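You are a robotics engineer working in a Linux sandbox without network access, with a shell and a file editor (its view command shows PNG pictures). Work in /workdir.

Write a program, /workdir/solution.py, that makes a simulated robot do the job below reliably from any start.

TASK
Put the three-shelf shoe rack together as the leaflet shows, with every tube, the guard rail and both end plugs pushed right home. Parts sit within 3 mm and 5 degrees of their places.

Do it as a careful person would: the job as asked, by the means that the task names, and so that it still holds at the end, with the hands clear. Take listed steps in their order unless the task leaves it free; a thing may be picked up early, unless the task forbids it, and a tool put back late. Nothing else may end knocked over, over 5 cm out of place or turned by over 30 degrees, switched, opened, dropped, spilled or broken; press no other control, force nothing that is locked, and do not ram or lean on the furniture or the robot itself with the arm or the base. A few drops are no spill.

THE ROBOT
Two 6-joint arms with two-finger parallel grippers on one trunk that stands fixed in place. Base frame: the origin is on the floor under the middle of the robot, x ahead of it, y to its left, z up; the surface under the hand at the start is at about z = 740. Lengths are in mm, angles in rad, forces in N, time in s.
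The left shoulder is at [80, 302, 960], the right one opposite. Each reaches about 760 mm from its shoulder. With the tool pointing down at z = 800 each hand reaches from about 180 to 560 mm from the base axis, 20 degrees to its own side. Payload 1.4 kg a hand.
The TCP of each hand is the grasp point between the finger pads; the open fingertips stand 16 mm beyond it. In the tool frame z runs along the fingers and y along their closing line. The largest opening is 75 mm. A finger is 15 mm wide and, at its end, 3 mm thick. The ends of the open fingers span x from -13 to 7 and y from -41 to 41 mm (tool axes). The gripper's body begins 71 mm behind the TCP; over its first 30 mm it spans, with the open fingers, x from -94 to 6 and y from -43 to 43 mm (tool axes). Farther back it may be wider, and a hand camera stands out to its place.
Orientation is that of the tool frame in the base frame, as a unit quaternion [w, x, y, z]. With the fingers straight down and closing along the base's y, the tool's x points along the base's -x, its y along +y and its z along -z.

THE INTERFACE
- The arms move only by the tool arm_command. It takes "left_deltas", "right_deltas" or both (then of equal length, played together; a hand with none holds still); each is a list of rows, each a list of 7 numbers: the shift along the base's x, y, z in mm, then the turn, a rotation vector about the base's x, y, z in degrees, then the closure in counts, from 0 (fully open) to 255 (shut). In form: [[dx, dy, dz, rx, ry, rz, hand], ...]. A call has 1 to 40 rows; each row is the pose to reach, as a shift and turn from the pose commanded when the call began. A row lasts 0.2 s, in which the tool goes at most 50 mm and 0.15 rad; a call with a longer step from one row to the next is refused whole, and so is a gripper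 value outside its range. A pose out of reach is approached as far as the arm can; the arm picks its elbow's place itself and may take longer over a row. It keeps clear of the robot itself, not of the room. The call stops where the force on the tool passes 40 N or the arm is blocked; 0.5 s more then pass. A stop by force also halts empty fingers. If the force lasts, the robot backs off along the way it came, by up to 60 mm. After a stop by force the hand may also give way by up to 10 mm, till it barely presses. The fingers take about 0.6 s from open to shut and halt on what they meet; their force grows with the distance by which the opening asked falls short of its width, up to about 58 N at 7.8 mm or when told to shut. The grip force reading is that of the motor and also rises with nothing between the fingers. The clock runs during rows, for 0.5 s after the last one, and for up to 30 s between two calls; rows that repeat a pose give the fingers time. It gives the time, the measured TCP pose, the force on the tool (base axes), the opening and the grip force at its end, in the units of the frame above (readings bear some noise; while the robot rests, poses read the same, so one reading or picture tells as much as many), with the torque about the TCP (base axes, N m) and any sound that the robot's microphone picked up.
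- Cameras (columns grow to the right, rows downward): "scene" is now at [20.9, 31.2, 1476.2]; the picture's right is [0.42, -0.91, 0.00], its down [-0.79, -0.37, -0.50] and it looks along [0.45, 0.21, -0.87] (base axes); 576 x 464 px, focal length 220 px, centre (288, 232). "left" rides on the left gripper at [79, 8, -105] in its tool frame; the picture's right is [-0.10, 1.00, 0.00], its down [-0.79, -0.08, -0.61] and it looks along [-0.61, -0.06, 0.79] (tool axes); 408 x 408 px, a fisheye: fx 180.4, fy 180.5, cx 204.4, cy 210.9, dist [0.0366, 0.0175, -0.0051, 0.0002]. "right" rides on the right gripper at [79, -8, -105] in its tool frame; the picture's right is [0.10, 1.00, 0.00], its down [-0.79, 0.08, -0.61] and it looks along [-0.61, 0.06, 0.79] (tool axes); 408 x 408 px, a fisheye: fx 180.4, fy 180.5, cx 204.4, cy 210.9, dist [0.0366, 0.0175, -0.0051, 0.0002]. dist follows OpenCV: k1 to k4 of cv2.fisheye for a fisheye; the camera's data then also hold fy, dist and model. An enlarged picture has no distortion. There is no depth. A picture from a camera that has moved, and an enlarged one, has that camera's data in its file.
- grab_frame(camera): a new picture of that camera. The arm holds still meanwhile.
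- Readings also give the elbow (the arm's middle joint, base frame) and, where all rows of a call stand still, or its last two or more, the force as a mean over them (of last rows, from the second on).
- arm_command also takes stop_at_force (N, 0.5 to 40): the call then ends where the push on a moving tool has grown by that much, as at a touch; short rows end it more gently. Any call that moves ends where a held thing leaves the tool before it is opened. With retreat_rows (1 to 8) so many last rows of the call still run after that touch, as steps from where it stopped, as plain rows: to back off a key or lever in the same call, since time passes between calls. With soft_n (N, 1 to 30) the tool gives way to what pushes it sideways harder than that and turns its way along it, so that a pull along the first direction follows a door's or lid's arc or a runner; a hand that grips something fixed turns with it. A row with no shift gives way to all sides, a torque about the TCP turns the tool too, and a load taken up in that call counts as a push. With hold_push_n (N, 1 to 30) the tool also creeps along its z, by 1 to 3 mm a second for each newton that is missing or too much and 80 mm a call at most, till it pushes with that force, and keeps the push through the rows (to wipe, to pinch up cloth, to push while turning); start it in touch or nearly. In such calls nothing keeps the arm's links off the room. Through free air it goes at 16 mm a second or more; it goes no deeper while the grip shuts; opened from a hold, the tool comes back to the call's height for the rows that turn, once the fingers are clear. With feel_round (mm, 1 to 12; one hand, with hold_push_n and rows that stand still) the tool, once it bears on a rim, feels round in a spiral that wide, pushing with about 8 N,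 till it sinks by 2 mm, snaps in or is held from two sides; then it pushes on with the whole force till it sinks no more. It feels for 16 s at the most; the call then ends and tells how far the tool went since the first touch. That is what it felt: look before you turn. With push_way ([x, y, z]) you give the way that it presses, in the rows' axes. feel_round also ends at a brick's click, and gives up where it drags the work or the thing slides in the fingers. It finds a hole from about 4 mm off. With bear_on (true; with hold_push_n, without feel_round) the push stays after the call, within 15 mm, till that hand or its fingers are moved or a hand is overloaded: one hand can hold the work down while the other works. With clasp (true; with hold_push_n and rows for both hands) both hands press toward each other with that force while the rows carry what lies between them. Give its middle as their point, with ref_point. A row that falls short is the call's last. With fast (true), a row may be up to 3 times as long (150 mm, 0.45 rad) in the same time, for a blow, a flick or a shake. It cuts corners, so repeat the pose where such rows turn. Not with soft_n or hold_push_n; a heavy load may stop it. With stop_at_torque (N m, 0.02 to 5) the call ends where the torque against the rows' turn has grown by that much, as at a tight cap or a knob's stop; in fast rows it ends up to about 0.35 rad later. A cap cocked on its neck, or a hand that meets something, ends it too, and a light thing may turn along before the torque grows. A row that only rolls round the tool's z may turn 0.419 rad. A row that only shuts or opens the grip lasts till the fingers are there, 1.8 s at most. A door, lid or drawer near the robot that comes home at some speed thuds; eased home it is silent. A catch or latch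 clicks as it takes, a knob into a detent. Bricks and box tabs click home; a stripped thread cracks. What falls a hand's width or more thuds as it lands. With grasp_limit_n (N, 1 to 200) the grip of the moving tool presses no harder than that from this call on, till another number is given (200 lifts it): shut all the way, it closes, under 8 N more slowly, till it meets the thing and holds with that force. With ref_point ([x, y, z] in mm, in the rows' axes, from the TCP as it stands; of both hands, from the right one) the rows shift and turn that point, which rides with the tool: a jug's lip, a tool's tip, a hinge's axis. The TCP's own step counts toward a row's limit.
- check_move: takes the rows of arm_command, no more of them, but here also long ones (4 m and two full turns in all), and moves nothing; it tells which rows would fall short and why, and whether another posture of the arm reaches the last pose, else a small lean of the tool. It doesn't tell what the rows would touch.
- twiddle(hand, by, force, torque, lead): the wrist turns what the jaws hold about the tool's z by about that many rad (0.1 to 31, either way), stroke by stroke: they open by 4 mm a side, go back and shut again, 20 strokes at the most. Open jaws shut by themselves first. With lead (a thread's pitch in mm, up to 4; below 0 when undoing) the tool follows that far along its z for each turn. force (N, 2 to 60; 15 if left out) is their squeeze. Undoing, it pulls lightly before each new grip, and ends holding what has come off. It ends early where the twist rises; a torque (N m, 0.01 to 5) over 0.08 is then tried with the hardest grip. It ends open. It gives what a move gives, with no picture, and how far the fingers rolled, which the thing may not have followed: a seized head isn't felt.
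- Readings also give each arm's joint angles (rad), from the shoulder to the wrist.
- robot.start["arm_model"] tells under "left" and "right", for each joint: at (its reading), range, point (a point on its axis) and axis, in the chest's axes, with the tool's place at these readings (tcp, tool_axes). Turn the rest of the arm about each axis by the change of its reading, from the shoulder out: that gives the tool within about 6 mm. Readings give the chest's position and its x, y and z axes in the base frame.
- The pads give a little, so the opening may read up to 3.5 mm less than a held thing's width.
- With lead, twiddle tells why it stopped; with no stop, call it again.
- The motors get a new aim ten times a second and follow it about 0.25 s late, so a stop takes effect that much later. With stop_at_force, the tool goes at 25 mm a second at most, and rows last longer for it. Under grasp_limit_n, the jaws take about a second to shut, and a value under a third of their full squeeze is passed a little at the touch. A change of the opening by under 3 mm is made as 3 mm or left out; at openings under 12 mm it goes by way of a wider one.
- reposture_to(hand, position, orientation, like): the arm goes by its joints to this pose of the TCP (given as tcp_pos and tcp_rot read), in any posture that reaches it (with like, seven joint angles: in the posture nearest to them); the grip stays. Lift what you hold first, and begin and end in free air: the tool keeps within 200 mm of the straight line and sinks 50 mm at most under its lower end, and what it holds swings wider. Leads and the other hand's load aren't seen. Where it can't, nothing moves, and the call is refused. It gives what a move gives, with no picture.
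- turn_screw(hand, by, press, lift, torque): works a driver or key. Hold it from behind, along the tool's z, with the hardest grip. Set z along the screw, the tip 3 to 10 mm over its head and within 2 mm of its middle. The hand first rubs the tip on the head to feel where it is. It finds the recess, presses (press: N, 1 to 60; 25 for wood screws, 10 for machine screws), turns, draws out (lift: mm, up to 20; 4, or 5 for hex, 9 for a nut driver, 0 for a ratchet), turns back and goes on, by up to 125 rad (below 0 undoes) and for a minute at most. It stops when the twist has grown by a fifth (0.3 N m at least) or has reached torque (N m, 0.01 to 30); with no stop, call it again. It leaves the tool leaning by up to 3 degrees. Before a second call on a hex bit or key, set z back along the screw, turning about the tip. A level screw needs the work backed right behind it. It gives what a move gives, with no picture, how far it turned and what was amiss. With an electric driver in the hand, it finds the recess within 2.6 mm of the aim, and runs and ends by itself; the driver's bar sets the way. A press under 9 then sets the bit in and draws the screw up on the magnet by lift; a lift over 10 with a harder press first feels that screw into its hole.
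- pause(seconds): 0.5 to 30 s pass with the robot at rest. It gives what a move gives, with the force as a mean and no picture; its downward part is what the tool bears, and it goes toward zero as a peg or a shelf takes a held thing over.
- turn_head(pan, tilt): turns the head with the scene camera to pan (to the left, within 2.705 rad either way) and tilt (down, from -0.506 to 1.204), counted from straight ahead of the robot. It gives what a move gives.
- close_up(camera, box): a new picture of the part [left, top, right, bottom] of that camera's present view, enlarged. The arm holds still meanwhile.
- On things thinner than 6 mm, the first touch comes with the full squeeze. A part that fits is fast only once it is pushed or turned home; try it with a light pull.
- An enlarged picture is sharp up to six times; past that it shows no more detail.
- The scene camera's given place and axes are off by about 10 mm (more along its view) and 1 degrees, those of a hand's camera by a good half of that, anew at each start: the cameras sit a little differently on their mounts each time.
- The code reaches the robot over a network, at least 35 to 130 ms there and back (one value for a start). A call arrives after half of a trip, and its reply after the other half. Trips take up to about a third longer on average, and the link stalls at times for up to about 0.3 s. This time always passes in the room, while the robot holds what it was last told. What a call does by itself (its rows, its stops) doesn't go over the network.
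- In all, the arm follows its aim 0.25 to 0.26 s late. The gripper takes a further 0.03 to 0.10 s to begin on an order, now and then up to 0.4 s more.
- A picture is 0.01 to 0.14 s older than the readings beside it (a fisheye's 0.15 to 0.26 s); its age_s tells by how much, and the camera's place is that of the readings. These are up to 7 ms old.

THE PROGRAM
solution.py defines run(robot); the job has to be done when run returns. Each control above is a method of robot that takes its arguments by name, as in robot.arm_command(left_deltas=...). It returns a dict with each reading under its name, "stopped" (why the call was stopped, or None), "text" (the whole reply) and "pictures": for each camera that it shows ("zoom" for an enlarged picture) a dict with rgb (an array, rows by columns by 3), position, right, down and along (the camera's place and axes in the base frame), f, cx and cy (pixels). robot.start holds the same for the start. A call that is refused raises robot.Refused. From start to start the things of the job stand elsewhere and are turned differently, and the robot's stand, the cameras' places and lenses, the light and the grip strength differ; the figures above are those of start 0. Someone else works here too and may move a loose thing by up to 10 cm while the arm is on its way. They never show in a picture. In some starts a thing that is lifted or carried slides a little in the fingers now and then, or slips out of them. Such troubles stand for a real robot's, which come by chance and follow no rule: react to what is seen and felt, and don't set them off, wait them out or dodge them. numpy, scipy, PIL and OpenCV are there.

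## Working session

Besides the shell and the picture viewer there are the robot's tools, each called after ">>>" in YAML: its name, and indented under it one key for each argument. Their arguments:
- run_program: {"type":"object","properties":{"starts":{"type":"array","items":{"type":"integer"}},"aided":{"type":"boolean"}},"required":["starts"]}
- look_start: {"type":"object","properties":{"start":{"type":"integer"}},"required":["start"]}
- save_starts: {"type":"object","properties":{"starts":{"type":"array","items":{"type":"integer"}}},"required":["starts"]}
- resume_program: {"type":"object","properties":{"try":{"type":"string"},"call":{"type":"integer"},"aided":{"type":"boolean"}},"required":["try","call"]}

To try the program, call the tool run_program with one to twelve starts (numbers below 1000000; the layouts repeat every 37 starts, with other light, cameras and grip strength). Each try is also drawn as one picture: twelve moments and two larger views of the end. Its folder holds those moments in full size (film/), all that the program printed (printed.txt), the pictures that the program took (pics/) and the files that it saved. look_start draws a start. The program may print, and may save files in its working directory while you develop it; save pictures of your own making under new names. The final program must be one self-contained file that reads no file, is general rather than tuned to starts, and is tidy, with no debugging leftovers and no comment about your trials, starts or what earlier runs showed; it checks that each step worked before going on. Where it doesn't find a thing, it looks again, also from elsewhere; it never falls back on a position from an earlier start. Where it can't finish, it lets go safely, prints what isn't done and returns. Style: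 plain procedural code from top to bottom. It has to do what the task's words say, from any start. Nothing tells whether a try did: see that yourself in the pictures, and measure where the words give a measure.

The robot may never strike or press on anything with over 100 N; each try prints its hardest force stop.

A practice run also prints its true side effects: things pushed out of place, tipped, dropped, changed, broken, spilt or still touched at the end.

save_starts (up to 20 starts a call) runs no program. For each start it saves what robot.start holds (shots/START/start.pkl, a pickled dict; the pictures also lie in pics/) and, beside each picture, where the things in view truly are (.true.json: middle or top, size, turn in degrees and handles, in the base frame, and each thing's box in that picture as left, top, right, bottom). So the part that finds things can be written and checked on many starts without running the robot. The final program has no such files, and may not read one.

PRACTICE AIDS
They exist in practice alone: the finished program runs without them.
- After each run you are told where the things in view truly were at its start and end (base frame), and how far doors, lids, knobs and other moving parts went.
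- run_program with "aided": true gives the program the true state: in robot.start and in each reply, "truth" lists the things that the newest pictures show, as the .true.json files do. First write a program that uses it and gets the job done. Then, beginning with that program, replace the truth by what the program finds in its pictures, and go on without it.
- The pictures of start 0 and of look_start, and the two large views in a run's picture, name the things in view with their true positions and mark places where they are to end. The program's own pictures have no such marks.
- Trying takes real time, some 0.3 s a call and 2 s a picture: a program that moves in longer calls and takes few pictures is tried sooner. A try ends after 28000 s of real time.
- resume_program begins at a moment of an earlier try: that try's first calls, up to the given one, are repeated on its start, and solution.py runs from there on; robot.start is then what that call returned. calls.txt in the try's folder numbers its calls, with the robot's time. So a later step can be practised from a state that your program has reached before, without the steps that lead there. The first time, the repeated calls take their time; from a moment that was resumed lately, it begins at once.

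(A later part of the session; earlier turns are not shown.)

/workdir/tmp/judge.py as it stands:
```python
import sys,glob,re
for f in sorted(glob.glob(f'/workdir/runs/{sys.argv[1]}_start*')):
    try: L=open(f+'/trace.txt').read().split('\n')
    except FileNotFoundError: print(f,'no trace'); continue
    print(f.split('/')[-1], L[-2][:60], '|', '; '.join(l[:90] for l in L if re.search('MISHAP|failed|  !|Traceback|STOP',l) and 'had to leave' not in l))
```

>>> run_program:
  starts: [451,456,469,471,480,452,467,479,460,475,445,448]

```text
start 451: the program ran to its end; ended at 1194 s after 652 calls; force stops 0; side effects: none; picture: runs/072_start451/film.png
truly, at the start (base frame, mm): printed rack shelf middle [645.0, 340.0, 759.0], turned -90.0 degrees; printed rack shelf middle [550.0, 750.0, 759.0], turned 0.0 degrees; printed rack shelf middle [550.0, -70.0, 759.0], turned 0.0 degrees; upright rack tube middle [409.0, 294.0, 833.0], turned -90.0 degrees; upright rack tube middle [409.0, 243.0, 833.0], turned -90.0 degrees; upright rack tube middle [409.0, 191.0, 833.0], turned -90.0 degrees; upright rack tube middle [409.0, 138.0, 833.0], turned -90.0 degrees; upright rack tube middle [465.0, 294.0, 833.0], turned -90.0 degrees; upright rack tube middle [465.0, 242.0, 833.0], turned -90.0 degrees; upright rack tube middle [465.0, 191.0, 833.0], turned -90.0 degrees; upright rack tube middle [465.0, 138.0, 833.0], turned -90.0 degrees; stiff rack panel middle [359.0, 465.0, 812.0], turned -90.0 degrees; stiff rack panel middle [396.0, 465.0, 812.0], turned -90.0 degrees; stiff rack panel middle [433.0, 465.0, 812.0], turned -90.0 degrees; stiff rack panel middle [470.0, 465.0, 812.0], turned -90.0 degrees; rack end plug middle [359.0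, 260.0, 766.0], turned -90.0 degrees
truly, at the end (base frame, mm): printed rack shelf middle [615.0, 295.0, 759.0], turned -91.0 degrees; printed rack shelf middle [616.0, 295.0, 926.0], turned -91.0 degrees; printed rack shelf middle [617.0, 295.0, 1093.0], turned -91.0 degrees; upright rack tube middle [505.0, 508.0, 1009.0], turned -69.0 degrees; stiff rack panel middle [618.0, 507.0, 839.0], turned 179.0 degrees; stiff rack panel middle [619.0, 507.0, 1006.0], turned 179.0 degrees; stiff rack panel middle [613.0, 84.0, 1006.0], turned 179.0 degrees; stiff rack panel middle [612.0, 84.0, 839.0], turned 179.0 degrees; rack end plug middle [499.0, 85.0, 1110.0], turned -106.0 degrees; rack end plug middle [506.0, 508.0, 1110.0], turned -54.0 degrees; bent guard rail middle [731.0, 293.0, 1134.0], turned -91.0 degrees; small red t-shirt middle [521.0, -315.0, 776.0], its own corners (two of the hem, then the upper outer ends) [[525.0, -394.0, 745.0], [517.0, -322.0, 745.0], [619.0, -266.0, 745.0], [444.0, -370.0, 745.0]], the middle of its top edge [544.0, -231.0, 749.0], 20% lying open
The rack is put together.

start 456: the program ran to its end; ended at 1168 s after 635 calls; force stops 0; side effects: none; picture: runs/072_start456/film.png
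truly, at the start (base frame, mm): printed rack shelf middle [663.0, 365.0, 759.0], turned -88.0 degrees; printed rack shelf middle [555.0, 771.0, 759.0], turned 2.0 degrees; printed rack shelf middle [536.0, -66.0, 759.0], turned -1.0 degrees; upright rack tube middle [411.0, 291.0, 833.0], turned -91.0 degrees; upright rack tube middle [410.0, 240.0, 833.0], turned -91.0 degrees; upright rack tube middle [409.0, 188.0, 833.0], turned -91.0 degrees; upright rack tube middle [408.0, 136.0, 833.0], turned -91.0 degrees; upright rack tube middle [467.0, 290.0, 833.0], turned -91.0 degrees; upright rack tube middle [466.0, 238.0, 833.0], turned -91.0 degrees; upright rack tube middle [465.0, 187.0, 833.0], turned -91.0 degrees; upright rack tube middle [464.0, 134.0, 833.0], turned -91.0 degrees; stiff rack panel middle [365.0, 463.0, 812.0], turned -91.0 degrees; stiff rack panel middle [402.0, 462.0, 812.0], turned -91.0 degrees; stiff rack panel middle [439.0, 461.0, 812.0], turned -91.0 degrees; stiff rack panel middle [476.0, 461.0, 812.0], turned -91.0 degrees; rack end plug middle [361.0, 258.0, 766.0], turned -91.0 degrees
truly, at the end (base frame, mm): printed rack shelf middle [621.0, 306.0, 759.0], turned -90.0 degrees; printed rack shelf middle [621.0, 305.0, 926.0], turned -90.0 degrees; printed rack shelf middle [622.0, 305.0, 1093.0], turned -90.0 degrees; stiff rack panel middle [619.0, 518.0, 839.0], turned -180.0 degrees; stiff rack panel middle [620.0, 517.0, 1006.0], turned -180.0 degrees; stiff rack panel middle [622.0, 94.0, 1006.0], turned -180.0 degrees; stiff rack panel middle [622.0, 94.0, 839.0], turned -180.0 degrees; rack end plug middle [509.0, 93.0, 1110.0], turned -95.0 degrees; rack end plug middle [506.0, 516.0, 1110.0], turned -55.0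 degrees; bent guard rail middle [735.0, 305.0, 1134.0], turned -90.0 degrees; small red t-shirt middle [521.0, -315.0, 776.0], its own corners (two of the hem, then the upper outer ends) [[525.0, -394.0, 745.0], [517.0, -322.0, 745.0], [619.0, -266.0, 745.0], [444.0, -370.0, 745.0]], the middle of its top edge [544.0, -231.0, 749.0], 20% lying open
The rack is put together.

start 469: the program ran to its end; ended at 1218 s after 646 calls; force stops 0; side effects: none; picture: runs/072_start469/film.png
truly, at the start (base frame, mm): printed rack shelf middle [658.0, 362.0, 759.0], turned -89.0 degrees; printed rack shelf middle [553.0, 770.0, 759.0], turned 1.0 degrees; printed rack shelf middle [565.0, -58.0, 759.0], turned 0.0 degrees; upright rack tube middle [409.0, 294.0, 833.0], turned -90.0 degrees; upright rack tube middle [409.0, 243.0, 833.0], turned -90.0 degrees; upright rack tube middle [409.0, 191.0, 833.0], turned -90.0 degrees; upright rack tube middle [409.0, 138.0, 833.0], turned -90.0 degrees; upright rack tube middle [465.0, 294.0, 833.0], turned -90.0 degrees; upright rack tube middle [465.0, 242.0, 833.0], turned -90.0 degrees; upright rack tube middle [465.0, 191.0, 833.0], turned -90.0 degrees; upright rack tube middle [465.0, 138.0, 833.0], turned -90.0 degrees; stiff rack panel middle [359.0, 465.0, 812.0], turned -90.0 degrees; stiff rack panel middle [396.0, 465.0, 812.0], turned -90.0 degrees; stiff rack panel middle [433.0, 465.0, 812.0], turned -90.0 degrees; stiff rack panel middle [470.0, 465.0, 812.0], turned -90.0 degrees; rack end plug middle [359.0, 260.0, 766.0], turned -90.0 degrees
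truly, at the end (base frame, mm): printed rack shelf middle [619.0, 296.0, 759.0], turned -90.0 degrees; printed rack shelf middle [620.0, 297.0, 926.0], turned -90.0 degrees; printed rack shelf middle [621.0, 296.0, 1093.0], turned -90.0 degrees; stiff rack panel middle [620.0, 508.0, 839.0], turned -180.0 degrees; stiff rack panel middle [620.0, 508.0, 1006.0], turned 180.0 degrees; stiff rack panel middle [620.0, 85.0, 1006.0], turned -180.0 degrees; stiff rack panel middle [620.0, 85.0, 839.0], turned -180.0 degrees; rack end plug middle [507.0, 508.0, 1110.0], turned -66.0 degrees; rack end plug middle [507.0, 85.0, 1110.0], turned -95.0 degrees; bent guard rail middle [735.0, 296.0, 1134.0], turned -90.0 degrees; small red t-shirt middle [521.0, -315.0, 776.0], its own corners (two of the hem, then the upper outer ends) [[525.0, -394.0, 745.0], [517.0, -322.0, 745.0], [619.0, -266.0, 745.0], [444.0, -370.0, 745.0]], the middle of its top edge [544.0, -231.0, 749.0], 20% lying open
The rack is put together.

start 471: the program ran to its end; ended at 1140 s after 605 calls; force stops 0; side effects: none; picture: runs/072_start471/film.png
truly, at the start (base frame, mm): printed rack shelf middle [658.0, 354.0, 759.0], turned -92.0 degrees; printed rack shelf middle [579.0, 767.0, 759.0], turned -2.0 degrees; printed rack shelf middle [550.0, -70.0, 759.0], turned 0.0 degrees; upright rack tube middle [409.0, 298.0, 833.0], turned -93.0 degrees; upright rack tube middle [407.0, 247.0, 833.0], turned -93.0 degrees; upright rack tube middle [404.0, 195.0, 833.0], turned -93.0 degrees; upright rack tube middle [401.0, 143.0, 833.0], turned -93.0 degrees; upright rack tube middle [465.0, 295.0, 833.0], turned -93.0 degrees; upright rack tube middle [462.0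, 243.0, 833.0], turned -93.0 degrees; upright rack tube middle [459.0, 192.0, 833.0], turned -93.0 degrees; upright rack tube middle [456.0, 140.0, 833.0], turned -93.0 degrees; stiff rack panel middle [369.0, 472.0, 812.0], turned -93.0 degrees; stiff rack panel middle [406.0, 470.0, 812.0], turned -93.0 degrees; stiff rack panel middle [443.0, 467.0, 812.0], turned -93.0 degrees; stiff rack panel middle [480.0, 465.0, 812.0], turned -93.0 degrees; rack end plug middle [357.0, 267.0, 766.0], turned -93.0 degrees
truly, at the end (base frame, mm): printed rack shelf middle [627.0, 293.0, 759.0], turned -91.0 degrees; printed rack shelf middle [627.0, 292.0, 926.0], turned -91.0 degrees; printed rack shelf middle [627.0, 292.0, 1093.0], turned -90.0 degrees; upright rack tube middle [515.0, 505.0, 1009.0], turned -65.0 degrees; stiff rack panel middle [629.0, 504.0, 839.0], turned 179.0 degrees; stiff rack panel middle [629.0, 504.0, 1006.0], turned 180.0 degrees; stiff rack panel middle [626.0, 81.0, 1006.0], turned 180.0 degrees; stiff rack panel middle [625.0, 81.0, 839.0], turned 179.0 degrees; rack end plug middle [512.0, 81.0, 1110.0], turned -110.0 degrees; rack end plug middle [515.0, 504.0, 1110.0], turned -59.0 degrees; bent guard rail middle [741.0, 291.0, 1134.0], turned -90.0 degrees; small red t-shirt middle [521.0, -315.0, 776.0], its own corners (two of the hem, then the upper outer ends) [[525.0, -394.0, 745.0], [517.0, -322.0, 745.0], [619.0, -266.0, 745.0], [444.0, -370.0, 745.0]], the middle of its top edge [544.0, -231.0, 749.0], 20% lying open
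The rack is put together.

start 480: the program ran to its end; ended at 1115 s after 600 calls; force stops 0; side effects: none; picture: runs/072_start480/film.png
truly, at the start (base frame, mm): printed rack shelf middle [673.0, 335.0, 759.0], turned -92.0 degrees; printed rack shelf middle [591.0, 748.0, 759.0], turned -2.0 degrees; printed rack shelf middle [550.0, -70.0, 759.0], turned 0.0 degrees; upright rack tube middle [409.0, 294.0, 833.0], turned -90.0 degrees; upright rack tube middle [409.0, 243.0, 833.0], turned -90.0 degrees; upright rack tube middle [409.0, 191.0, 833.0], turned -90.0 degrees; upright rack tube middle [409.0, 138.0, 833.0], turned -90.0 degrees; upright rack tube middle [465.0, 294.0, 833.0], turned -90.0 degrees; upright rack tube middle [465.0, 242.0, 833.0], turned -90.0 degrees; upright rack tube middle [465.0, 191.0, 833.0], turned -90.0 degrees; upright rack tube middle [465.0, 138.0, 833.0], turned -90.0 degrees; stiff rack panel middle [359.0, 465.0, 812.0], turned -90.0 degrees; stiff rack panel middle [396.0, 465.0, 812.0], turned -90.0 degrees; stiff rack panel middle [433.0, 465.0, 812.0], turned -90.0 degrees; stiff rack panel middle [470.0, 465.0, 812.0], turned -90.0 degrees; rack end plug middle [359.0, 260.0, 766.0], turned -90.0 degrees
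truly, at the end (base frame, mm): printed rack shelf middle [614.0, 296.0, 759.0], turned -90.0 degrees; printed rack shelf middle [615.0, 296.0, 926.0], turned -90.0 degrees; printed rack shelf middle [615.0, 296.0, 1093.0], turned -91.0 degrees; upright rack tube middle [503.0, 509.0, 1009.0], turned -69.0 degrees; stiff rack panel middle [616.0, 508.0, 839.0], turned 180.0 degrees; stiff rack panel middle [616.0, 508.0, 1006.0], turned 179.0 degrees; stiff rack panel middle [613.0, 85.0, 1006.0], turned 179.0 degrees; stiff rack panel middle [613.0, 84.0, 839.0], turned 180.0 degrees; rack end plug middle [503.0, 509.0, 1110.0], turned -56.0 degrees; rack end plug middle [499.0, 86.0, 1110.0], turned -97.0 degrees; bent guard rail middle [729.0, 295.0, 1134.0], turned -91.0 degrees; small red t-shirt middle [521.0, -315.0, 776.0], its own corners (two of the hem, then the upper outer ends) [[525.0, -394.0, 745.0], [517.0, -322.0, 745.0], [619.0, -266.0, 745.0], [444.0, -370.0, 745.0]], the middle of its top edge [544.0, -231.0, 749.0], 20% lying open
The rack is put together.

start 452: the program ran to its end; ended at 1181 s after 608 calls; force stops 0; side effects: none; picture: runs/072_start452/film.png
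truly, at the start (base frame, mm): printed rack shelf middle [501.0, 358.0, 759.0], turned -88.0 degrees; printed rack shelf middle [400.0, 750.0, 759.0], turned 0.0 degrees; printed rack shelf middle [410.0, -70.0, 759.0], turned 0.0 degrees; upright rack tube middle [261.0, 303.0, 833.0], turned -91.0 degrees; upright rack tube middle [260.0, 251.0, 833.0], turned -91.0 degrees; upright rack tube middle [260.0, 199.0, 833.0], turned -91.0 degrees; upright rack tube middle [259.0, 147.0, 833.0], turned -91.0 degrees; upright rack tube middle [317.0, 302.0, 833.0], turned -91.0 degrees; upright rack tube middle [316.0, 250.0, 833.0], turned -91.0 degrees; upright rack tube middle [316.0, 198.0, 833.0], turned -91.0 degrees; upright rack tube middle [315.0, 146.0, 833.0], turned -91.0 degrees; stiff rack panel middle [213.0, 474.0, 812.0], turned -91.0 degrees; stiff rack panel middle [250.0, 475.0, 812.0], turned -91.0 degrees; stiff rack panel middle [287.0, 473.0, 812.0], turned -91.0 degrees; stiff rack panel middle [324.0, 473.0, 812.0], turned -91.0 degrees; rack end plug middle [210.0, 269.0, 766.0], turned -91.0 degrees
truly, at the end (base frame, mm): printed rack shelf middle [526.0, 311.0, 759.0], turned -90.0 degrees; printed rack shelf middle [526.0, 310.0, 926.0], turned -90.0 degrees; printed rack shelf middle [527.0, 310.0, 1093.0], turned -90.0 degrees; upright rack tube middle [639.0, 99.0, 842.0], turned -94.0 degrees; upright rack tube middle [641.0, 522.0, 842.0], turned -41.0 degrees; upright rack tube middle [640.0, 98.0, 1009.0], turned -40.0 degrees; upright rack tube middle [412.0, 99.0, 1009.0], turned -84.0 degrees; upright rack tube middle [411.0, 100.0, 842.0], turned -107.0 degrees; upright rack tube middle [413.0, 523.0, 842.0], turned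 -61.0 degrees; upright rack tube middle [642.0, 521.0, 1009.0], turned -31.0 degrees; upright rack tube middle [414.0, 522.0, 1009.0], turned -40.0 degrees; stiff rack panel middle [527.0, 523.0, 839.0], turned 180.0 degrees; stiff rack panel middle [525.0, 98.0, 1006.0], turned 180.0 degrees; stiff rack panel middle [528.0, 522.0, 1006.0], turned 180.0 degrees; stiff rack panel middle [525.0, 100.0, 839.0], turned 180.0 degrees; rack end plug middle [414.0, 522.0, 1110.0], turned -4.0 degrees
The rack is put together.

start 467: the program ran to its end; ended at 1175 s after 624 calls; force stops 0; side effects: none; picture: runs/072_start467/film.png
truly, at the start (base frame, mm): printed rack shelf middle [501.0, 351.0, 759.0], turned -90.0 degrees; printed rack shelf middle [404.0, 760.0, 759.0], turned 0.0 degrees; printed rack shelf middle [384.0, -66.0, 759.0], turned -1.0 degrees; upright rack tube middle [259.0, 294.0, 833.0], turned -90.0 degrees; upright rack tube middle [260.0, 241.0, 833.0], turned -90.0 degrees; upright rack tube middle [259.0, 191.0, 833.0], turned -90.0 degrees; upright rack tube middle [259.0, 138.0, 833.0], turned -90.0 degrees; upright rack tube middle [315.0, 294.0, 833.0], turned -90.0 degrees; upright rack tube middle [315.0, 242.0, 833.0], turned -90.0 degrees; upright rack tube middle [315.0, 191.0, 833.0], turned -90.0 degrees; upright rack tube middle [315.0, 138.0, 833.0], turned -90.0 degrees; stiff rack panel middle [209.0, 465.0, 812.0], turned -90.0 degrees; stiff rack panel middle [246.0, 466.0, 812.0], turned -90.0 degrees; stiff rack panel middle [283.0, 465.0, 812.0], turned -90.0 degrees; stiff rack panel middle [320.0, 465.0, 812.0], turned -90.0 degrees; rack end plug middle [209.0, 260.0, 766.0], turned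 -90.0 degrees
truly, at the end (base frame, mm): printed rack shelf middle [517.0, 307.0, 759.0], turned -90.0 degrees; printed rack shelf middle [517.0, 308.0, 926.0], turned -90.0 degrees; printed rack shelf middle [517.0, 308.0, 1093.0], turned -90.0 degrees; upright rack tube middle [632.0, 96.0, 842.0], turned -77.0 degrees; upright rack tube middle [631.0, 519.0, 842.0], turned -39.0 degrees; upright rack tube middle [632.0, 97.0, 1009.0], turned -65.0 degrees; upright rack tube middle [404.0, 96.0, 1009.0], turned -83.0 degrees; upright rack tube middle [404.0, 95.0, 842.0], turned -105.0 degrees; upright rack tube middle [403.0, 518.0, 842.0], turned -59.0 degrees; upright rack tube middle [631.0, 520.0, 1009.0], turned -42.0 degrees; upright rack tube middle [403.0, 519.0, 1009.0], turned -39.0 degrees; stiff rack panel middle [517.0, 519.0, 839.0], turned -180.0 degrees; stiff rack panel middle [518.0, 96.0, 1006.0], turned -180.0 degrees; stiff rack panel middle [516.0, 520.0, 1006.0], turned -180.0 degrees; stiff rack panel middle [518.0, 95.0, 839.0], turned -180.0 degrees; rack end plug middle [402.0, 519.0, 1110.0], turned 5.0 degrees
The rack is put together.

start 479: the program ran to its end; ended at 1213 s after 607 calls; force stops 0; side effects: none; picture: runs/072_start479/film.png
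truly, at the start (base frame, mm): printed rack shelf middle [502.0, 361.0, 759.0], turned -88.0 degrees; printed rack shelf middle [395.0, 769.0, 759.0], turned 2.0 degrees; printed rack shelf middle [400.0, -70.0, 759.0], turned 0.0 degrees; upright rack tube middle [259.0, 294.0, 833.0], turned -90.0 degrees; upright rack tube middle [259.0, 243.0, 833.0], turned -90.0 degrees; upright rack tube middle [259.0, 191.0, 833.0], turned -90.0 degrees; upright rack tube middle [259.0, 138.0, 833.0], turned -90.0 degrees; upright rack tube middle [315.0, 294.0, 833.0], turned -90.0 degrees; upright rack tube middle [315.0, 242.0, 833.0], turned -90.0 degrees; upright rack tube middle [315.0, 191.0, 833.0], turned -90.0 degrees; upright rack tube middle [315.0, 138.0, 833.0], turned -90.0 degrees; stiff rack panel middle [209.0, 465.0, 812.0], turned -90.0 degrees; stiff rack panel middle [246.0, 466.0, 812.0], turned -90.0 degrees; stiff rack panel middle [283.0, 465.0, 812.0], turned -90.0 degrees; stiff rack panel middle [320.0, 465.0, 812.0], turned -90.0 degrees; rack end plug middle [209.0, 260.0, 766.0], turned -90.0 degrees
truly, at the end (base frame, mm): printed rack shelf middle [517.0, 295.0, 759.0], turned -91.0 degrees; printed rack shelf middle [518.0, 294.0, 926.0], turned -91.0 degrees; printed rack shelf middle [518.0, 294.0, 1093.0], turned -91.0 degrees; upright rack tube middle [629.0, 82.0, 842.0], turned -89.0 degrees; upright rack tube middle [633.0, 505.0, 842.0], turned -36.0 degrees; upright rack tube middle [630.0, 81.0, 1009.0], turned -52.0 degrees; upright rack tube middle [402.0, 84.0, 1009.0], turned -84.0 degrees; upright rack tube middle [401.0, 84.0, 842.0], turned -119.0 degrees; upright rack tube middle [405.0, 507.0, 842.0], turned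 -59.0 degrees; upright rack tube middle [634.0, 504.0, 1009.0], turned -30.0 degrees; upright rack tube middle [406.0, 507.0, 1009.0], turned -40.0 degrees; stiff rack panel middle [520.0, 506.0, 839.0], turned 179.0 degrees; stiff rack panel middle [516.0, 82.0, 1006.0], turned 179.0 degrees; stiff rack panel middle [520.0, 505.0, 1006.0], turned 180.0 degrees; stiff rack panel middle [516.0, 83.0, 839.0], turned 179.0 degrees; rack end plug middle [407.0, 506.0, 1110.0], turned 4.0 degrees
The rack is put together.

start 460: the program ran to its end; ended at 1121 s after 573 calls; force stops 0; side effects: none; picture: runs/072_start460/film.png
truly, at the start (base frame, mm): printed rack shelf middle [551.0, 353.0, 759.0], turned -93.0 degrees; printed rack shelf middle [479.0, 768.0, 759.0], turned -3.0 degrees; printed rack shelf middle [452.0, -65.0, 759.0], turned 0.0 degrees; upright rack tube middle [309.0, 294.0, 833.0], turned -90.0 degrees; upright rack tube middle [309.0, 243.0, 833.0], turned -90.0 degrees; upright rack tube middle [309.0, 191.0, 833.0], turned -90.0 degrees; upright rack tube middle [309.0, 138.0, 833.0], turned -90.0 degrees; upright rack tube middle [365.0, 294.0, 833.0], turned -90.0 degrees; upright rack tube middle [365.0, 242.0, 833.0], turned -90.0 degrees; upright rack tube middle [365.0, 191.0, 833.0], turned -90.0 degrees; upright rack tube middle [365.0, 138.0, 833.0], turned -90.0 degrees; stiff rack panel middle [259.0, 466.0, 812.0], turned -90.0 degrees; stiff rack panel middle [296.0, 465.0, 812.0], turned -90.0 degrees; stiff rack panel middle [333.0, 465.0, 812.0], turned -90.0 degrees; stiff rack panel middle [370.0, 465.0, 812.0], turned -90.0 degrees; rack end plug middle [259.0, 260.0, 766.0], turned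 -90.0 degrees
truly, at the end (base frame, mm): printed rack shelf middle [548.0, 289.0, 759.0], turned -91.0 degrees; printed rack shelf middle [549.0, 289.0, 926.0], turned -91.0 degrees; printed rack shelf middle [549.0, 288.0, 1093.0], turned -91.0 degrees; upright rack tube middle [659.0, 76.0, 842.0], turned -120.0 degrees; upright rack tube middle [666.0, 499.0, 842.0], turned -71.0 degrees; upright rack tube middle [660.0, 75.0, 1009.0], turned -40.0 degrees; upright rack tube middle [432.0, 79.0, 1009.0], turned -88.0 degrees; upright rack tube middle [431.0, 80.0, 842.0], turned -104.0 degrees; upright rack tube middle [438.0, 503.0, 842.0], turned -35.0 degrees; upright rack tube middle [667.0, 498.0, 1009.0], turned -48.0 degrees; upright rack tube middle [439.0, 502.0, 1009.0], turned -45.0 degrees; stiff rack panel middle [553.0, 501.0, 839.0], turned 179.0 degrees; stiff rack panel middle [546.0, 77.0, 1006.0], turned 179.0 degrees; stiff rack panel middle [553.0, 500.0, 1006.0], turned 179.0 degrees; stiff rack panel middle [545.0, 78.0, 839.0], turned 179.0 degrees; rack end plug middle [439.0, 502.0, 1110.0], turned 0.0 degrees
The rack is put together.

start 475: the program ran to its end; ended at 1103 s after 582 calls; force stops 0; side effects: none; picture: runs/072_start475/film.png
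truly, at the start (base frame, mm): printed rack shelf middle [554.0, 363.0, 759.0], turned -88.0 degrees; printed rack shelf middle [444.0, 769.0, 759.0], turned 2.0 degrees; printed rack shelf middle [456.0, -64.0, 759.0], turned 0.0 degrees; upright rack tube middle [309.0, 294.0, 833.0], turned -90.0 degrees; upright rack tube middle [309.0, 243.0, 833.0], turned -90.0 degrees; upright rack tube middle [309.0, 191.0, 833.0], turned -90.0 degrees; upright rack tube middle [309.0, 139.0, 833.0], turned -90.0 degrees; upright rack tube middle [365.0, 294.0, 833.0], turned -90.0 degrees; upright rack tube middle [365.0, 242.0, 833.0], turned -90.0 degrees; upright rack tube middle [365.0, 191.0, 833.0], turned -90.0 degrees; upright rack tube middle [365.0, 138.0, 833.0], turned -90.0 degrees; stiff rack panel middle [268.0, 466.0, 812.0], turned -86.0 degrees; stiff rack panel middle [296.0, 465.0, 812.0], turned -90.0 degrees; stiff rack panel middle [333.0, 465.0, 812.0], turned -90.0 degrees; stiff rack panel middle [370.0, 465.0, 812.0], turned -90.0 degrees; rack end plug middle [259.0, 260.0, 766.0], turned -90.0 degrees
truly, at the end (base frame, mm): printed rack shelf middle [553.0, 299.0, 759.0], turned -91.0 degrees; printed rack shelf middle [554.0, 299.0, 926.0], turned -91.0 degrees; printed rack shelf middle [555.0, 299.0, 1093.0], turned -91.0 degrees; upright rack tube middle [443.0, 512.0, 1009.0], turned -47.0 degrees; stiff rack panel middle [557.0, 510.0, 839.0], turned 179.0 degrees; stiff rack panel middle [557.0, 511.0, 1006.0], turned 179.0 degrees; stiff rack panel middle [551.0, 88.0, 1006.0], turned 179.0 degrees; stiff rack panel middle [550.0, 87.0, 839.0], turned 179.0 degrees; rack end plug middle [444.0, 512.0, 1110.0], turned -3.0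 degrees; rack end plug middle [438.0, 89.0, 1110.0], turned -44.0 degrees; bent guard rail middle [669.0, 297.0, 1134.0], turned -91.0 degrees; small red t-shirt middle [421.0, -315.0, 776.0], its own corners (two of the hem, then the upper outer ends) [[425.0, -394.0, 745.0], [417.0, -322.0, 745.0], [519.0, -266.0, 745.0], [344.0, -370.0, 745.0]], the middle of its top edge [444.0, -231.0, 749.0], 20% lying open; washing basket middle [430.0, -318.0, 785.0], turned 0.0 degrees
The rack is put together.

start 445: the program ran to its end; ended at 1087 s after 600 calls; force stops 0; side effects: none; picture: runs/072_start445/film.png
truly, at the start (base frame, mm): printed rack shelf middle [595.0, 340.0, 759.0], turned -90.0 degrees; printed rack shelf middle [500.0, 750.0, 759.0], turned 0.0 degrees; printed rack shelf middle [500.0, -70.0, 759.0], turned 0.0 degrees; upright rack tube middle [359.0, 294.0, 833.0], turned -90.0 degrees; upright rack tube middle [359.0, 243.0, 833.0], turned -90.0 degrees; upright rack tube middle [359.0, 191.0, 833.0], turned -90.0 degrees; upright rack tube middle [359.0, 138.0, 833.0], turned -90.0 degrees; upright rack tube middle [415.0, 294.0, 833.0], turned -90.0 degrees; upright rack tube middle [415.0, 242.0, 833.0], turned -90.0 degrees; upright rack tube middle [415.0, 191.0, 833.0], turned -90.0 degrees; upright rack tube middle [415.0, 138.0, 833.0], turned -90.0 degrees; stiff rack panel middle [309.0, 465.0, 812.0], turned -90.0 degrees; stiff rack panel middle [346.0, 465.0, 812.0], turned -90.0 degrees; stiff rack panel middle [383.0, 465.0, 812.0], turned -90.0 degrees; stiff rack panel middle [420.0, 465.0, 812.0], turned -90.0 degrees; rack end plug middle [309.0, 260.0, 766.0], turned -90.0 degrees
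truly, at the end (base frame, mm): printed rack shelf middle [569.0, 308.0, 759.0], turned -90.0 degrees; printed rack shelf middle [569.0, 308.0, 926.0], turned -90.0 degrees; printed rack shelf middle [570.0, 308.0, 1093.0], turned -90.0 degrees; stiff rack panel middle [569.0, 520.0, 839.0], turned 180.0 degrees; stiff rack panel middle [569.0, 520.0, 1006.0], turned -180.0 degrees; stiff rack panel middle [569.0, 96.0, 1006.0], turned -180.0 degrees; stiff rack panel middle [570.0, 96.0, 839.0], turned -180.0 degrees; rack end plug middle [456.0, 97.0, 1110.0], turned -76.0 degrees; rack end plug middle [456.0, 520.0, 1110.0], turned -32.0 degrees; bent guard rail middle [683.0, 308.0, 1134.0], turned -90.0 degrees; small red t-shirt middle [471.0, -315.0, 776.0], its own corners (two of the hem, then the upper outer ends) [[475.0, -394.0, 745.0], [467.0, -322.0, 745.0], [569.0, -266.0, 745.0], [394.0, -370.0, 745.0]], the middle of its top edge [494.0, -231.0, 749.0], 20% lying open; washing basket middle [480.0, -318.0, 785.0], turned 0.0 degrees
The rack is put together.

start 448: the program ran to its end; ended at 1127 s after 617 calls; force stops 0; side effects: none; picture: runs/072_start448/film.png
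truly, at the start (base frame, mm): printed rack shelf middle [595.0, 340.0, 759.0], turned -90.0 degrees; printed rack shelf middle [500.0, 750.0, 759.0], turned 0.0 degrees; printed rack shelf middle [476.0, -50.0, 759.0], turned 0.0 degrees; upright rack tube middle [364.0, 304.0, 833.0], turned -89.0 degrees; upright rack tube middle [364.0, 252.0, 833.0], turned -89.0 degrees; upright rack tube middle [365.0, 200.0, 833.0], turned -89.0 degrees; upright rack tube middle [365.0, 148.0, 833.0], turned -89.0 degrees; upright rack tube middle [420.0, 304.0, 833.0], turned -89.0 degrees; upright rack tube middle [420.0, 253.0, 833.0], turned -89.0 degrees; upright rack tube middle [421.0, 201.0, 833.0], turned -89.0 degrees; upright rack tube middle [421.0, 148.0, 833.0], turned -89.0 degrees; stiff rack panel middle [311.0, 474.0, 812.0], turned -89.0 degrees; stiff rack panel middle [348.0, 474.0, 812.0], turned -89.0 degrees; stiff rack panel middle [385.0, 475.0, 812.0], turned -89.0 degrees; stiff rack panel middle [422.0, 475.0, 812.0], turned -89.0 degrees; rack end plug middle [314.0, 269.0, 766.0], turned -89.0 degrees
truly, at the end (base frame, mm): printed rack shelf middle [587.0, 311.0, 759.0], turned -90.0 degrees; printed rack shelf middle [588.0, 311.0, 926.0], turned -90.0 degrees; printed rack shelf middle [589.0, 311.0, 1093.0], turned -90.0 degrees; stiff rack panel middle [587.0, 523.0, 839.0], turned -180.0 degrees; stiff rack panel middle [588.0, 523.0, 1006.0], turned 180.0 degrees; stiff rack panel middle [589.0, 100.0, 1006.0], turned -180.0 degrees; stiff rack panel middle [588.0, 99.0, 839.0], turned 180.0 degrees; rack end plug middle [474.0, 522.0, 1110.0], turned -23.0 degrees; rack end plug middle [475.0, 99.0, 1110.0], turned -77.0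 degrees; bent guard rail middle [703.0, 311.0, 1134.0], turned -90.0 degrees; small red t-shirt middle [471.0, -315.0, 776.0], its own corners (two of the hem, then the upper outer ends) [[475.0, -394.0, 745.0], [467.0, -322.0, 745.0], [569.0, -266.0, 745.0], [394.0, -370.0, 745.0]], the middle of its top edge [494.0, -231.0, 749.0], 20% lying open; washing basket middle [480.0, -318.0, 785.0], turned 0.0 degrees
The rack is put together.
```

```bash
cd /workdir && python3 tmp/judge.py 072 | cut -c1-200; for d in runs/072_*; do echo $d; grep -h "side mouth\|s\] side \|rail half\|rail down\|s\] guard\|rail misses" $d/trace.txt | sed 's/turn \[[^]]*\]//; s/sd \[[^]]*\]//g; s/scene sides//' | cut -d']' -f2- | cut -c1-110 | awk '/side mouth/{m=$0; next} /side right/{s=$0; next} /rail misses/{print m, s; next} {print}' | cut -c1-150 | awk 'NR==1 || !/side mouth/'; done
```

```text
072_start445 [600 1086s] CHECK end_plugs at call 600 real 1230 | 
072_start448 [617 1126s] CHECK end_plugs at call 617 real 1240 | 
072_start451 [651 1192s] CHECK end_plugs at call 651 real 1393 | 
072_start452 [608 1180s] CHECK end_plugs at call 608 real 1322 | 
072_start456 [635 1167s] CHECK end_plugs at call 635 real 1345 | 
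072_start460 [573 1120s] CHECK end_plugs at call 573 real 1326 | 
072_start467 [624 1175s] CHECK end_plugs at call 624 real 1374 | 
072_start469 [646 1217s] CHECK end_plugs at call 646 real 1340 | [482 871s]   ! arm_command stopped in row 5 (right hand): the held thing left the tool; th; [482 871s] MISHAP a part slipped out of the
072_start471 [605 1140s] CHECK end_plugs at call 605 real 1280 | 
072_start475 [582 1103s] CHECK end_plugs at call 582 real 1270 | 
072_start479 [607 1212s] CHECK end_plugs at call 607 real 1369 | 
072_start480 [600 1114s] CHECK end_plugs at call 600 real 1268 | 
runs/072_start445
   side mouth [3.08 1.36 0.  ] 0.68  side right sides 1.7 s1  moved [-3.98 -0.44  1.86]  moved [-0.51 -0.48  0.24] 
 rail half [ -0.34  -0.98 -11.2    1.01  -0.91 -11.34]
 rail down [  1.06  -0.   -18.37   0.93   0.09 -18.77]
 guard  2.5 s1  moved [ 0.   -0.   -0.99] 
 guard  2.6 s2  moved [ 0.   -0.   -1.25] 
runs/072_start448
   side mouth [4.08 3.59 0.  ] 0.66  side right sides 2.0 s4  moved [-7.71 -0.75  3.19]  moved [-1.09 -0.84  0.32] 
 rail half [  0.45  -0.18 -15.02   1.75  -0.76 -14.19]
 rail down [  0.77  -0.63 -19.06   2.06  -1.2  -19.  ]
 guard  2.7 s1  moved [ 0.   -0.   -0.58] 
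 guard  2.8 s1  moved [ 0.   -0.   -0.73] 
runs/072_start451
   side mouth [ 3.72 -0.17  0.  ] 0.72  side right sides 2.0 s5  moved [-9.29 -0.8   3.83]  moved [-1.05 -0.88  0.32] 
 rail half [ -2.01  -1.1  -14.07   0.35  -1.71 -13.85]
 rail down [  3.41   1.11 -18.87   3.6    0.51 -19.8 ]
 guard  2.6 s2  moved [ 0.01  0.   -0.91] 
 guard  2.7 s1  moved [ 0.   -0.   -0.68] 
runs/072_start452
   side mouth [1.7  0.98 0.  ] 0.73  side right sides 1.6 s1  moved [-4.48 -0.57  2.31]  moved [-0.73 -0.65  0.31] 
 rail half [  0.09   0.46 -11.55  -0.91   0.03 -12.53]
 rail down [  1.56   0.98 -18.81   0.79   0.55 -18.7 ]
 guard  2.4 s2  moved [ 0.    0.   -1.08] 
 guard  2.6 s2  moved [ 0.   -0.   -1.39] 
runs/072_start456
   side mouth [3.3  1.76 0.  ] 0.72  side right sides 1.9 s3  moved [-8.91 -1.05  3.55]  moved [-1.23 -1.07  0.51] 
 rail half [ -0.06  -0.06 -14.41   0.46  -0.42 -13.94]
 rail down [  0.21  -0.73 -18.85   1.79  -1.09 -19.52]
 guard  2.6 s1  moved [ 0.    0.   -0.93] 
 guard  2.8 s1  moved [ 0.   -0.   -0.99] 
runs/072_start460
   side mouth [3.22 2.62 0.  ] 0.70  side right sides 1.8 s1  moved [-4.66 -0.45  2.17]  moved [-0.51 -0.5   0.2 ] 
 rail half [  0.19   0.89 -15.15  -0.78   0.31 -14.42]
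 rail down [  2.04   0.85 -18.46   1.26   0.26 -18.98]
 guard  2.5 s2  moved [ 0.01 -0.   -0.93] 
 guard  2.8 s1  moved [ 0.   -0.   -0.78] 
runs/072_start467
   side mouth [2.42 3.79 0.  ] 0.73  side right sides 1.7 s1  moved [-3.56 -0.47  1.8 ]  moved [-0.55 -0.49  0.21] 
 rail half [ -0.14   0.67 -12.77   0.25  -0.26 -13.29]
 rail down [  2.19   0.03 -17.84   2.65  -0.91 -18.5 ]
 guard  2.4 s1  moved [ 0.    0.   -0.81] 
 guard  2.8 s1  moved [ 0.   -0.   -0.85] 
runs/072_start469
   side mouth [ 4.45 -0.07  0.  ] 0.70  side right sides 1.7 s1  moved [-4.05 -0.45  1.81]  moved [-0.47 -0.43  0.21] 
 rail half [  0.17  -0.56 -14.72   0.45  -1.   -14.88]
 rail down [  1.63   0.84 -18.41   0.62   0.4  -18.34]
 guard  2.6 s1  moved [ 0.    0.   -0.89] 
 guard  2.8 s1  moved [ 0.    0.   -0.94] 
runs/072_start471
   side mouth [4.44 1.83 0.  ] 0.72  side right sides 1.8 s0  moved [-2.16 -0.21  0.93]  moved [-0.19 -0.2   0.1 ] 
 rail half [-0.56  1.61 -5.81  0.16  0.67 -6.21]
 rail down [  2.65   1.58 -15.11   3.29   0.64 -16.18]
 guard  2.6 s1  moved [ 0.    0.   -0.74] 
 guard  2.7 s1  moved [ 0.   -0.   -0.64] 
runs/072_start475
   side mouth [4.44 3.77 0.  ] 0.71  side right sides 1.7 s1  moved [-2.94 -0.33  1.4 ]  moved [-0.43 -0.34  0.13] 
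 rail half [  0.07   2.25 -15.72   0.33   1.42 -15.39]
 rail down [  1.44   0.81 -17.78   2.2   -0.02 -18.2 ]
 guard  2.4 s2  moved [ 0.01 -0.   -0.97] 
 guard  2.6 s2  moved [ 0.01 -0.   -1.  ] 
runs/072_start479
   side mouth [ 1.62 -0.96  0.  ] 0.75  side right sides 1.9 s4  moved [-7.32 -0.7   3.74]  moved [-0.68 -0.67  0.19] 
 rail half [  0.33   0.85 -14.15  -0.53   0.35 -13.79]
 rail down [  3.27   0.44 -17.4    3.15  -0.06 -18.68]
 guard  2.5 s2  moved [ 0.    0.   -1.08] 
 guard  2.7 s1  moved [ 0.   -0.   -0.87] 
runs/072_start480
   side mouth [4.   2.05 0.  ] 0.72  side right sides 1.4 s6  moved [-3.09 -0.37  1.26]  moved [-0.53 -0.36  0.12] 
 rail half [  0.03   0.8  -11.48  -0.54  -0.29 -11.99]
 rail down [ -0.11   0.75 -17.58  -0.42  -0.34 -17.95]
 guard  2.5 s1  moved [ 0.    0.   -0.68] 
 guard  2.6 s1  moved [ 0.   -0.   -0.88] 
```

```bash
cd /workdir && awk -F'[][ ]' '$2>=468 && $2<=530' runs/072_start469/trace.txt | cut -c1-330; sed -n 889,980p src/steps.py
```

```text
[471 848s] see_shelf 81 [626.17 304.03 944.99  -0.    -0.   -89.76]
[472 848s]   rims [1.   0.79]
[472 848s] wall scene end 3.9 s0|scene sides 1.4 s13 turn [ 0.09 -0.06 -0.78] moved [ 0.22 -0.02  1.65] sd [0.7 0.7 0.8] moved [ 0.22 -3.13  1.89] sd [0.7 2.2 1.2]
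[472 848s] CHECK upper_panels at call 472 real 914
[473 848s] see_shelf 118 [573.88 -51.26 778.     0.     0.     0.15]
[473 848s] meeting [-211.4   70.    -7. ] [-211.4  -70.    -7. ] [280.   0. 940.] -93.00 0.91
[476 860s] see_shelf 39 [573.83 -51.24 778.     0.     0.     0.14]
[481 868s] see_shelf 44 [573.13 -51.58 834.71  -0.07   0.51  -0.01]
[481 868s] held shelf [-1.16 -0.7  -2.55  0.09  0.54 -0.21]
[482 871s]   ! arm_command stopped in row 5 (right hand): the held thing left the tool; the commanded pose is now the measured one ['stopped in row 5 (right hand): the held thing left the tool; the commanded pose is now the measured one']
[482 871s] MISHAP a part slipped out of the right hand
[486 880s] see_shelf 82 [626.17 304.02 944.99  -0.    -0.   -89.76]
[487 880s] search 0.90 [569. -49.] 0.00
[487 880s] search 0.55 [625. 303.] -90.00
[488 880s] see_shelf 122 [570.31 -47.52 778.     0.     0.     1.13]
[488 880s] tubes []
[488 880s] panels []
[489 880s] see_shelf 126 [570.23 -47.51 778.     0.     0.     1.13]
[489 880s] meeting [-211.4   70.    -7. ] [-211.4  -70.    -7. ] [280.   0. 940.] -93.00 0.91
[492 893s] see_shelf 46 [570.18 -47.52 778.     0.    -0.     1.14]
[499 905s] see_shelf 41 [570.37 -47.53 836.98  -0.09   0.29   1.17]
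[499 905s] held shelf [-0.55  0.13 -1.26  0.11  0.37 -0.08]
[503 918s] see_shelf 55 [ 336.26 -214.57  939.35    4.03   -4.56  -92.78]
[503 918s] held shelf [-1.49 -0.25 -9.84  5.5   0.33  0.  ]
[509 938s] taking [ 0.29 -0.65 -0.  ]
[514 948s] see_shelf 82 [626.16 304.04 944.99  -0.    -0.   -89.76]
[517 962s] see_shelf 89 [ 624.96  302.   1163.1    -0.4    -0.3   -90.03]
[517 962s] held shelf [-0.03 -1.26  0.16 -0.43 -0.15  0.03]
[517 962s] shelf misses [-0.24 -0.23 -2.17 -2.17 -1.52 -2.56 -1.51 -2.56 25.58 25.35 28.86 28.62]
[519 965s] see_shelf 81 [ 625.28  305.76 1134.65   -0.35    0.11  -89.6 ]
[519 965s] held shelf [-0.51  0.04  0.08  0.03 -0.05  0.02]
[519 965s] shelf misses [-1.48 -1.49 -0.29 -0.29  1.39  2.04  1.4   2.04 -1.32 -2.48 -0.2  -1.36]
[521 967s] see_shelf 85 [ 626.84  306.56 1135.56    0.38    0.02  -89.51]
[521 967s] held shelf [ 0.17 -0.08  0.05 -0.    0.02 -0.02]
[521 967s] shelf misses [-0.24 -0.25  1.61  1.6   2.01  3.01  2.03  3.02  0.04  0.96 -1.83 -0.91]
[523 970s] see_shelf 93 [ 625.37  303.62 1136.62   -0.52   -0.18  -89.82]
[523 970s] held shelf [-0.17  0.37 -0.01 -0.05 -0.02  0.1 ]
[523 970s] shelf misses [-0.57 -0.57 -1.01 -1.01 -0.3  -0.55 -0.29 -0.54 -0.58 -1.46  2.71  1.83]
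[526 976s] see_shelf 88 [ 625.66  303.   1112.03    0.11   -0.17  -89.85]
[526 976s] held shelf [ 1.79 -0.47  2.47 -0.17 -0.59 -0.3 ]
[526 976s] shelf down [-0.18 -0.18 -0.82 -0.82 -0.86 -1.21 -0.87 -1.21 -0.46  0.25 -0.17  0.54]
[529 987s]   missed by left [-1.55  0.16  3.91] [ 0.37  0.16 -0.14]
[530 987s] see_shelf 90 [ 625.57  303.12 1111.73   -0.15    0.11  -89.84]
[530 987s] shelf sits [-0.33 -0.33 -0.87 -0.87 -0.76 -1.05 -0.76 -1.05 -0.01 -0.67  0.15 -0.51]
[530 987s] CHECK top_shelf at call 530 real 1088
def see_loose_shelf(n):
    """Bring a loose shelf's pose up to date. Says how far it has moved."""
    old = S['loose'][n]
    new = find_shelf_near(old)
    S['loose'][n] = new
    map_things()
    return np.linalg.norm(put(new, SOCKETS) - put(old, SOCKETS), axis=1).max()


def see_held_shelf(hand, rough=False):
    T = see_shelf(held_at(hand), spread(12, 3), rough)
    if T is None and not rough:
        return see_held_shelf(hand, True)
    if T is not None:
        note('held shelf', twist(inv(held_at(hand)) @ T) * [1, 1, 1, 57.3, 57.3, 57.3])  # DEV
        seen_held(hand, T)
    return T is not None


def shelf_seat(level):
    return shift(z=PITCH) @ S['rack'][level - 1]


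def corner_misses(T, target):
    return put(T, SOCKETS) - put(target, SOCKETS)


def lift_shelf(hand, G):
    """Take the next loose shelf by an end bar and lift it off the table."""
    T = S['loose'][0]
    grip(hand, T, T @ G, shift(z=40) @ T @ G, 28, BAR_WIDTH, lambda: see_loose_shelf(0) < 3)
    del S['loose'][0]
    take_up(hand, T, SHELF_LOAD)
    line(hand, tool_for(hand, shift(z=3) @ T), 2)
    line(hand, tool_for(hand, shift(z=60) @ T), 12)
    see_held_shelf(hand, True)


def giving_grips(T, end, least):
    """The grips by which the right hand can lift a shelf at T and leave room on that end bar for the left one."""
    side = np.sign(S['rack'][0][0, 1])
    return [G for G in (bar_grip(end, side, 72, 70), bar_grip(end, side, 70, 76))
            if ease('right', [T @ G, shift(z=120) @ T @ G], 28, skip=[('loose', 0)]) > least]


def push_shelf_out(end):
    """Push the next loose shelf away from the trunk, with the right hand's fingers in the slot beside an end bar."""
    T = S['loose'][0]
    by = next((by for by in range(10, 66, 5) if giving_grips(shift(by) @ T, end, 0.7)), 0)
    tip = put(T, [end * (HALF_LENGTH - 11.5), 0, -17])
    options = [(lean / 100 + abs(pitch - 80) / 300,
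                about(tip, [0, np.radians(lean), 0]) @ tool(tip, 90, pitch) @ shift(z=-FINGER_CORNER[2]))
               for lean in (20, 25, 30, 35) for pitch in (70, 80, 90)]

    def rate(G, least):
        return ease('right', [shift(z=35) @ G, G, shift(by + 12) @ G], 0, skip=[('loose', 0)], least=least)

    G, _ = easiest(options, rate, -0.5)
    if G is None or not by:
        raise Failed('neither hand can take the shelf')
    note('push shelf', by, G[:3, 2], _)  # DEV
    fingers('right', 0)
    travel('right', shift(z=35) @ G)
    if see_loose_shelf(0) < 3:
        settle('right', shift(z=16) @ G)
        line('right', G, 4, touch=True)
        note('  in slot', where('right')[:3, 3] - G[:3, 3])  # DEV
        line('right', shift(by + 12) @ G, 4, touch=True)
        line('right', shift(by, 0, 50) @ G, 10)
        S['loose'][0] = shift(by) @ T
    park('right')
    see_loose_shelf(0)


def fetch_shelf(grips, rate_placing):
    """Lift the next loose shelf with the right hand and pass it to the left one, on the same end bar."""
    side, foot = np.sign(S['rack'][0][0, 1]), S['right']['point'][0]
    end = min((-1, 1), key=lambda end: np.linalg.norm(put(S['loose'][0], [end * HALF_LENGTH, 0, 0]) - foot))
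    for _ in range(3):
        if not giving_grips(S['loose'][0], end, 0):
            push_shelf_out(end)
    takings = []
    for along in (-70, -60):
        options = [(cost, G) for cost, G in grips if G[0, 3] * end > 0 and side * G[1, 3] == along]
        G, _ = easiest(options, rate_placing, 0)
        if G is not None:
            takings.append((G, shift(y=-10 * side, z=35) @ G))
    giving, plan = plan_hand_over(giving_grips(S['loose'][0], end, 0), takings, SHELF_LOAD, 28)
    lift_shelf('right', giving)
    hand_over(*plan, 28, BAR_WIDTH, see_held_shelf, shift(z=RIM_Z - TABLE_Z))
```

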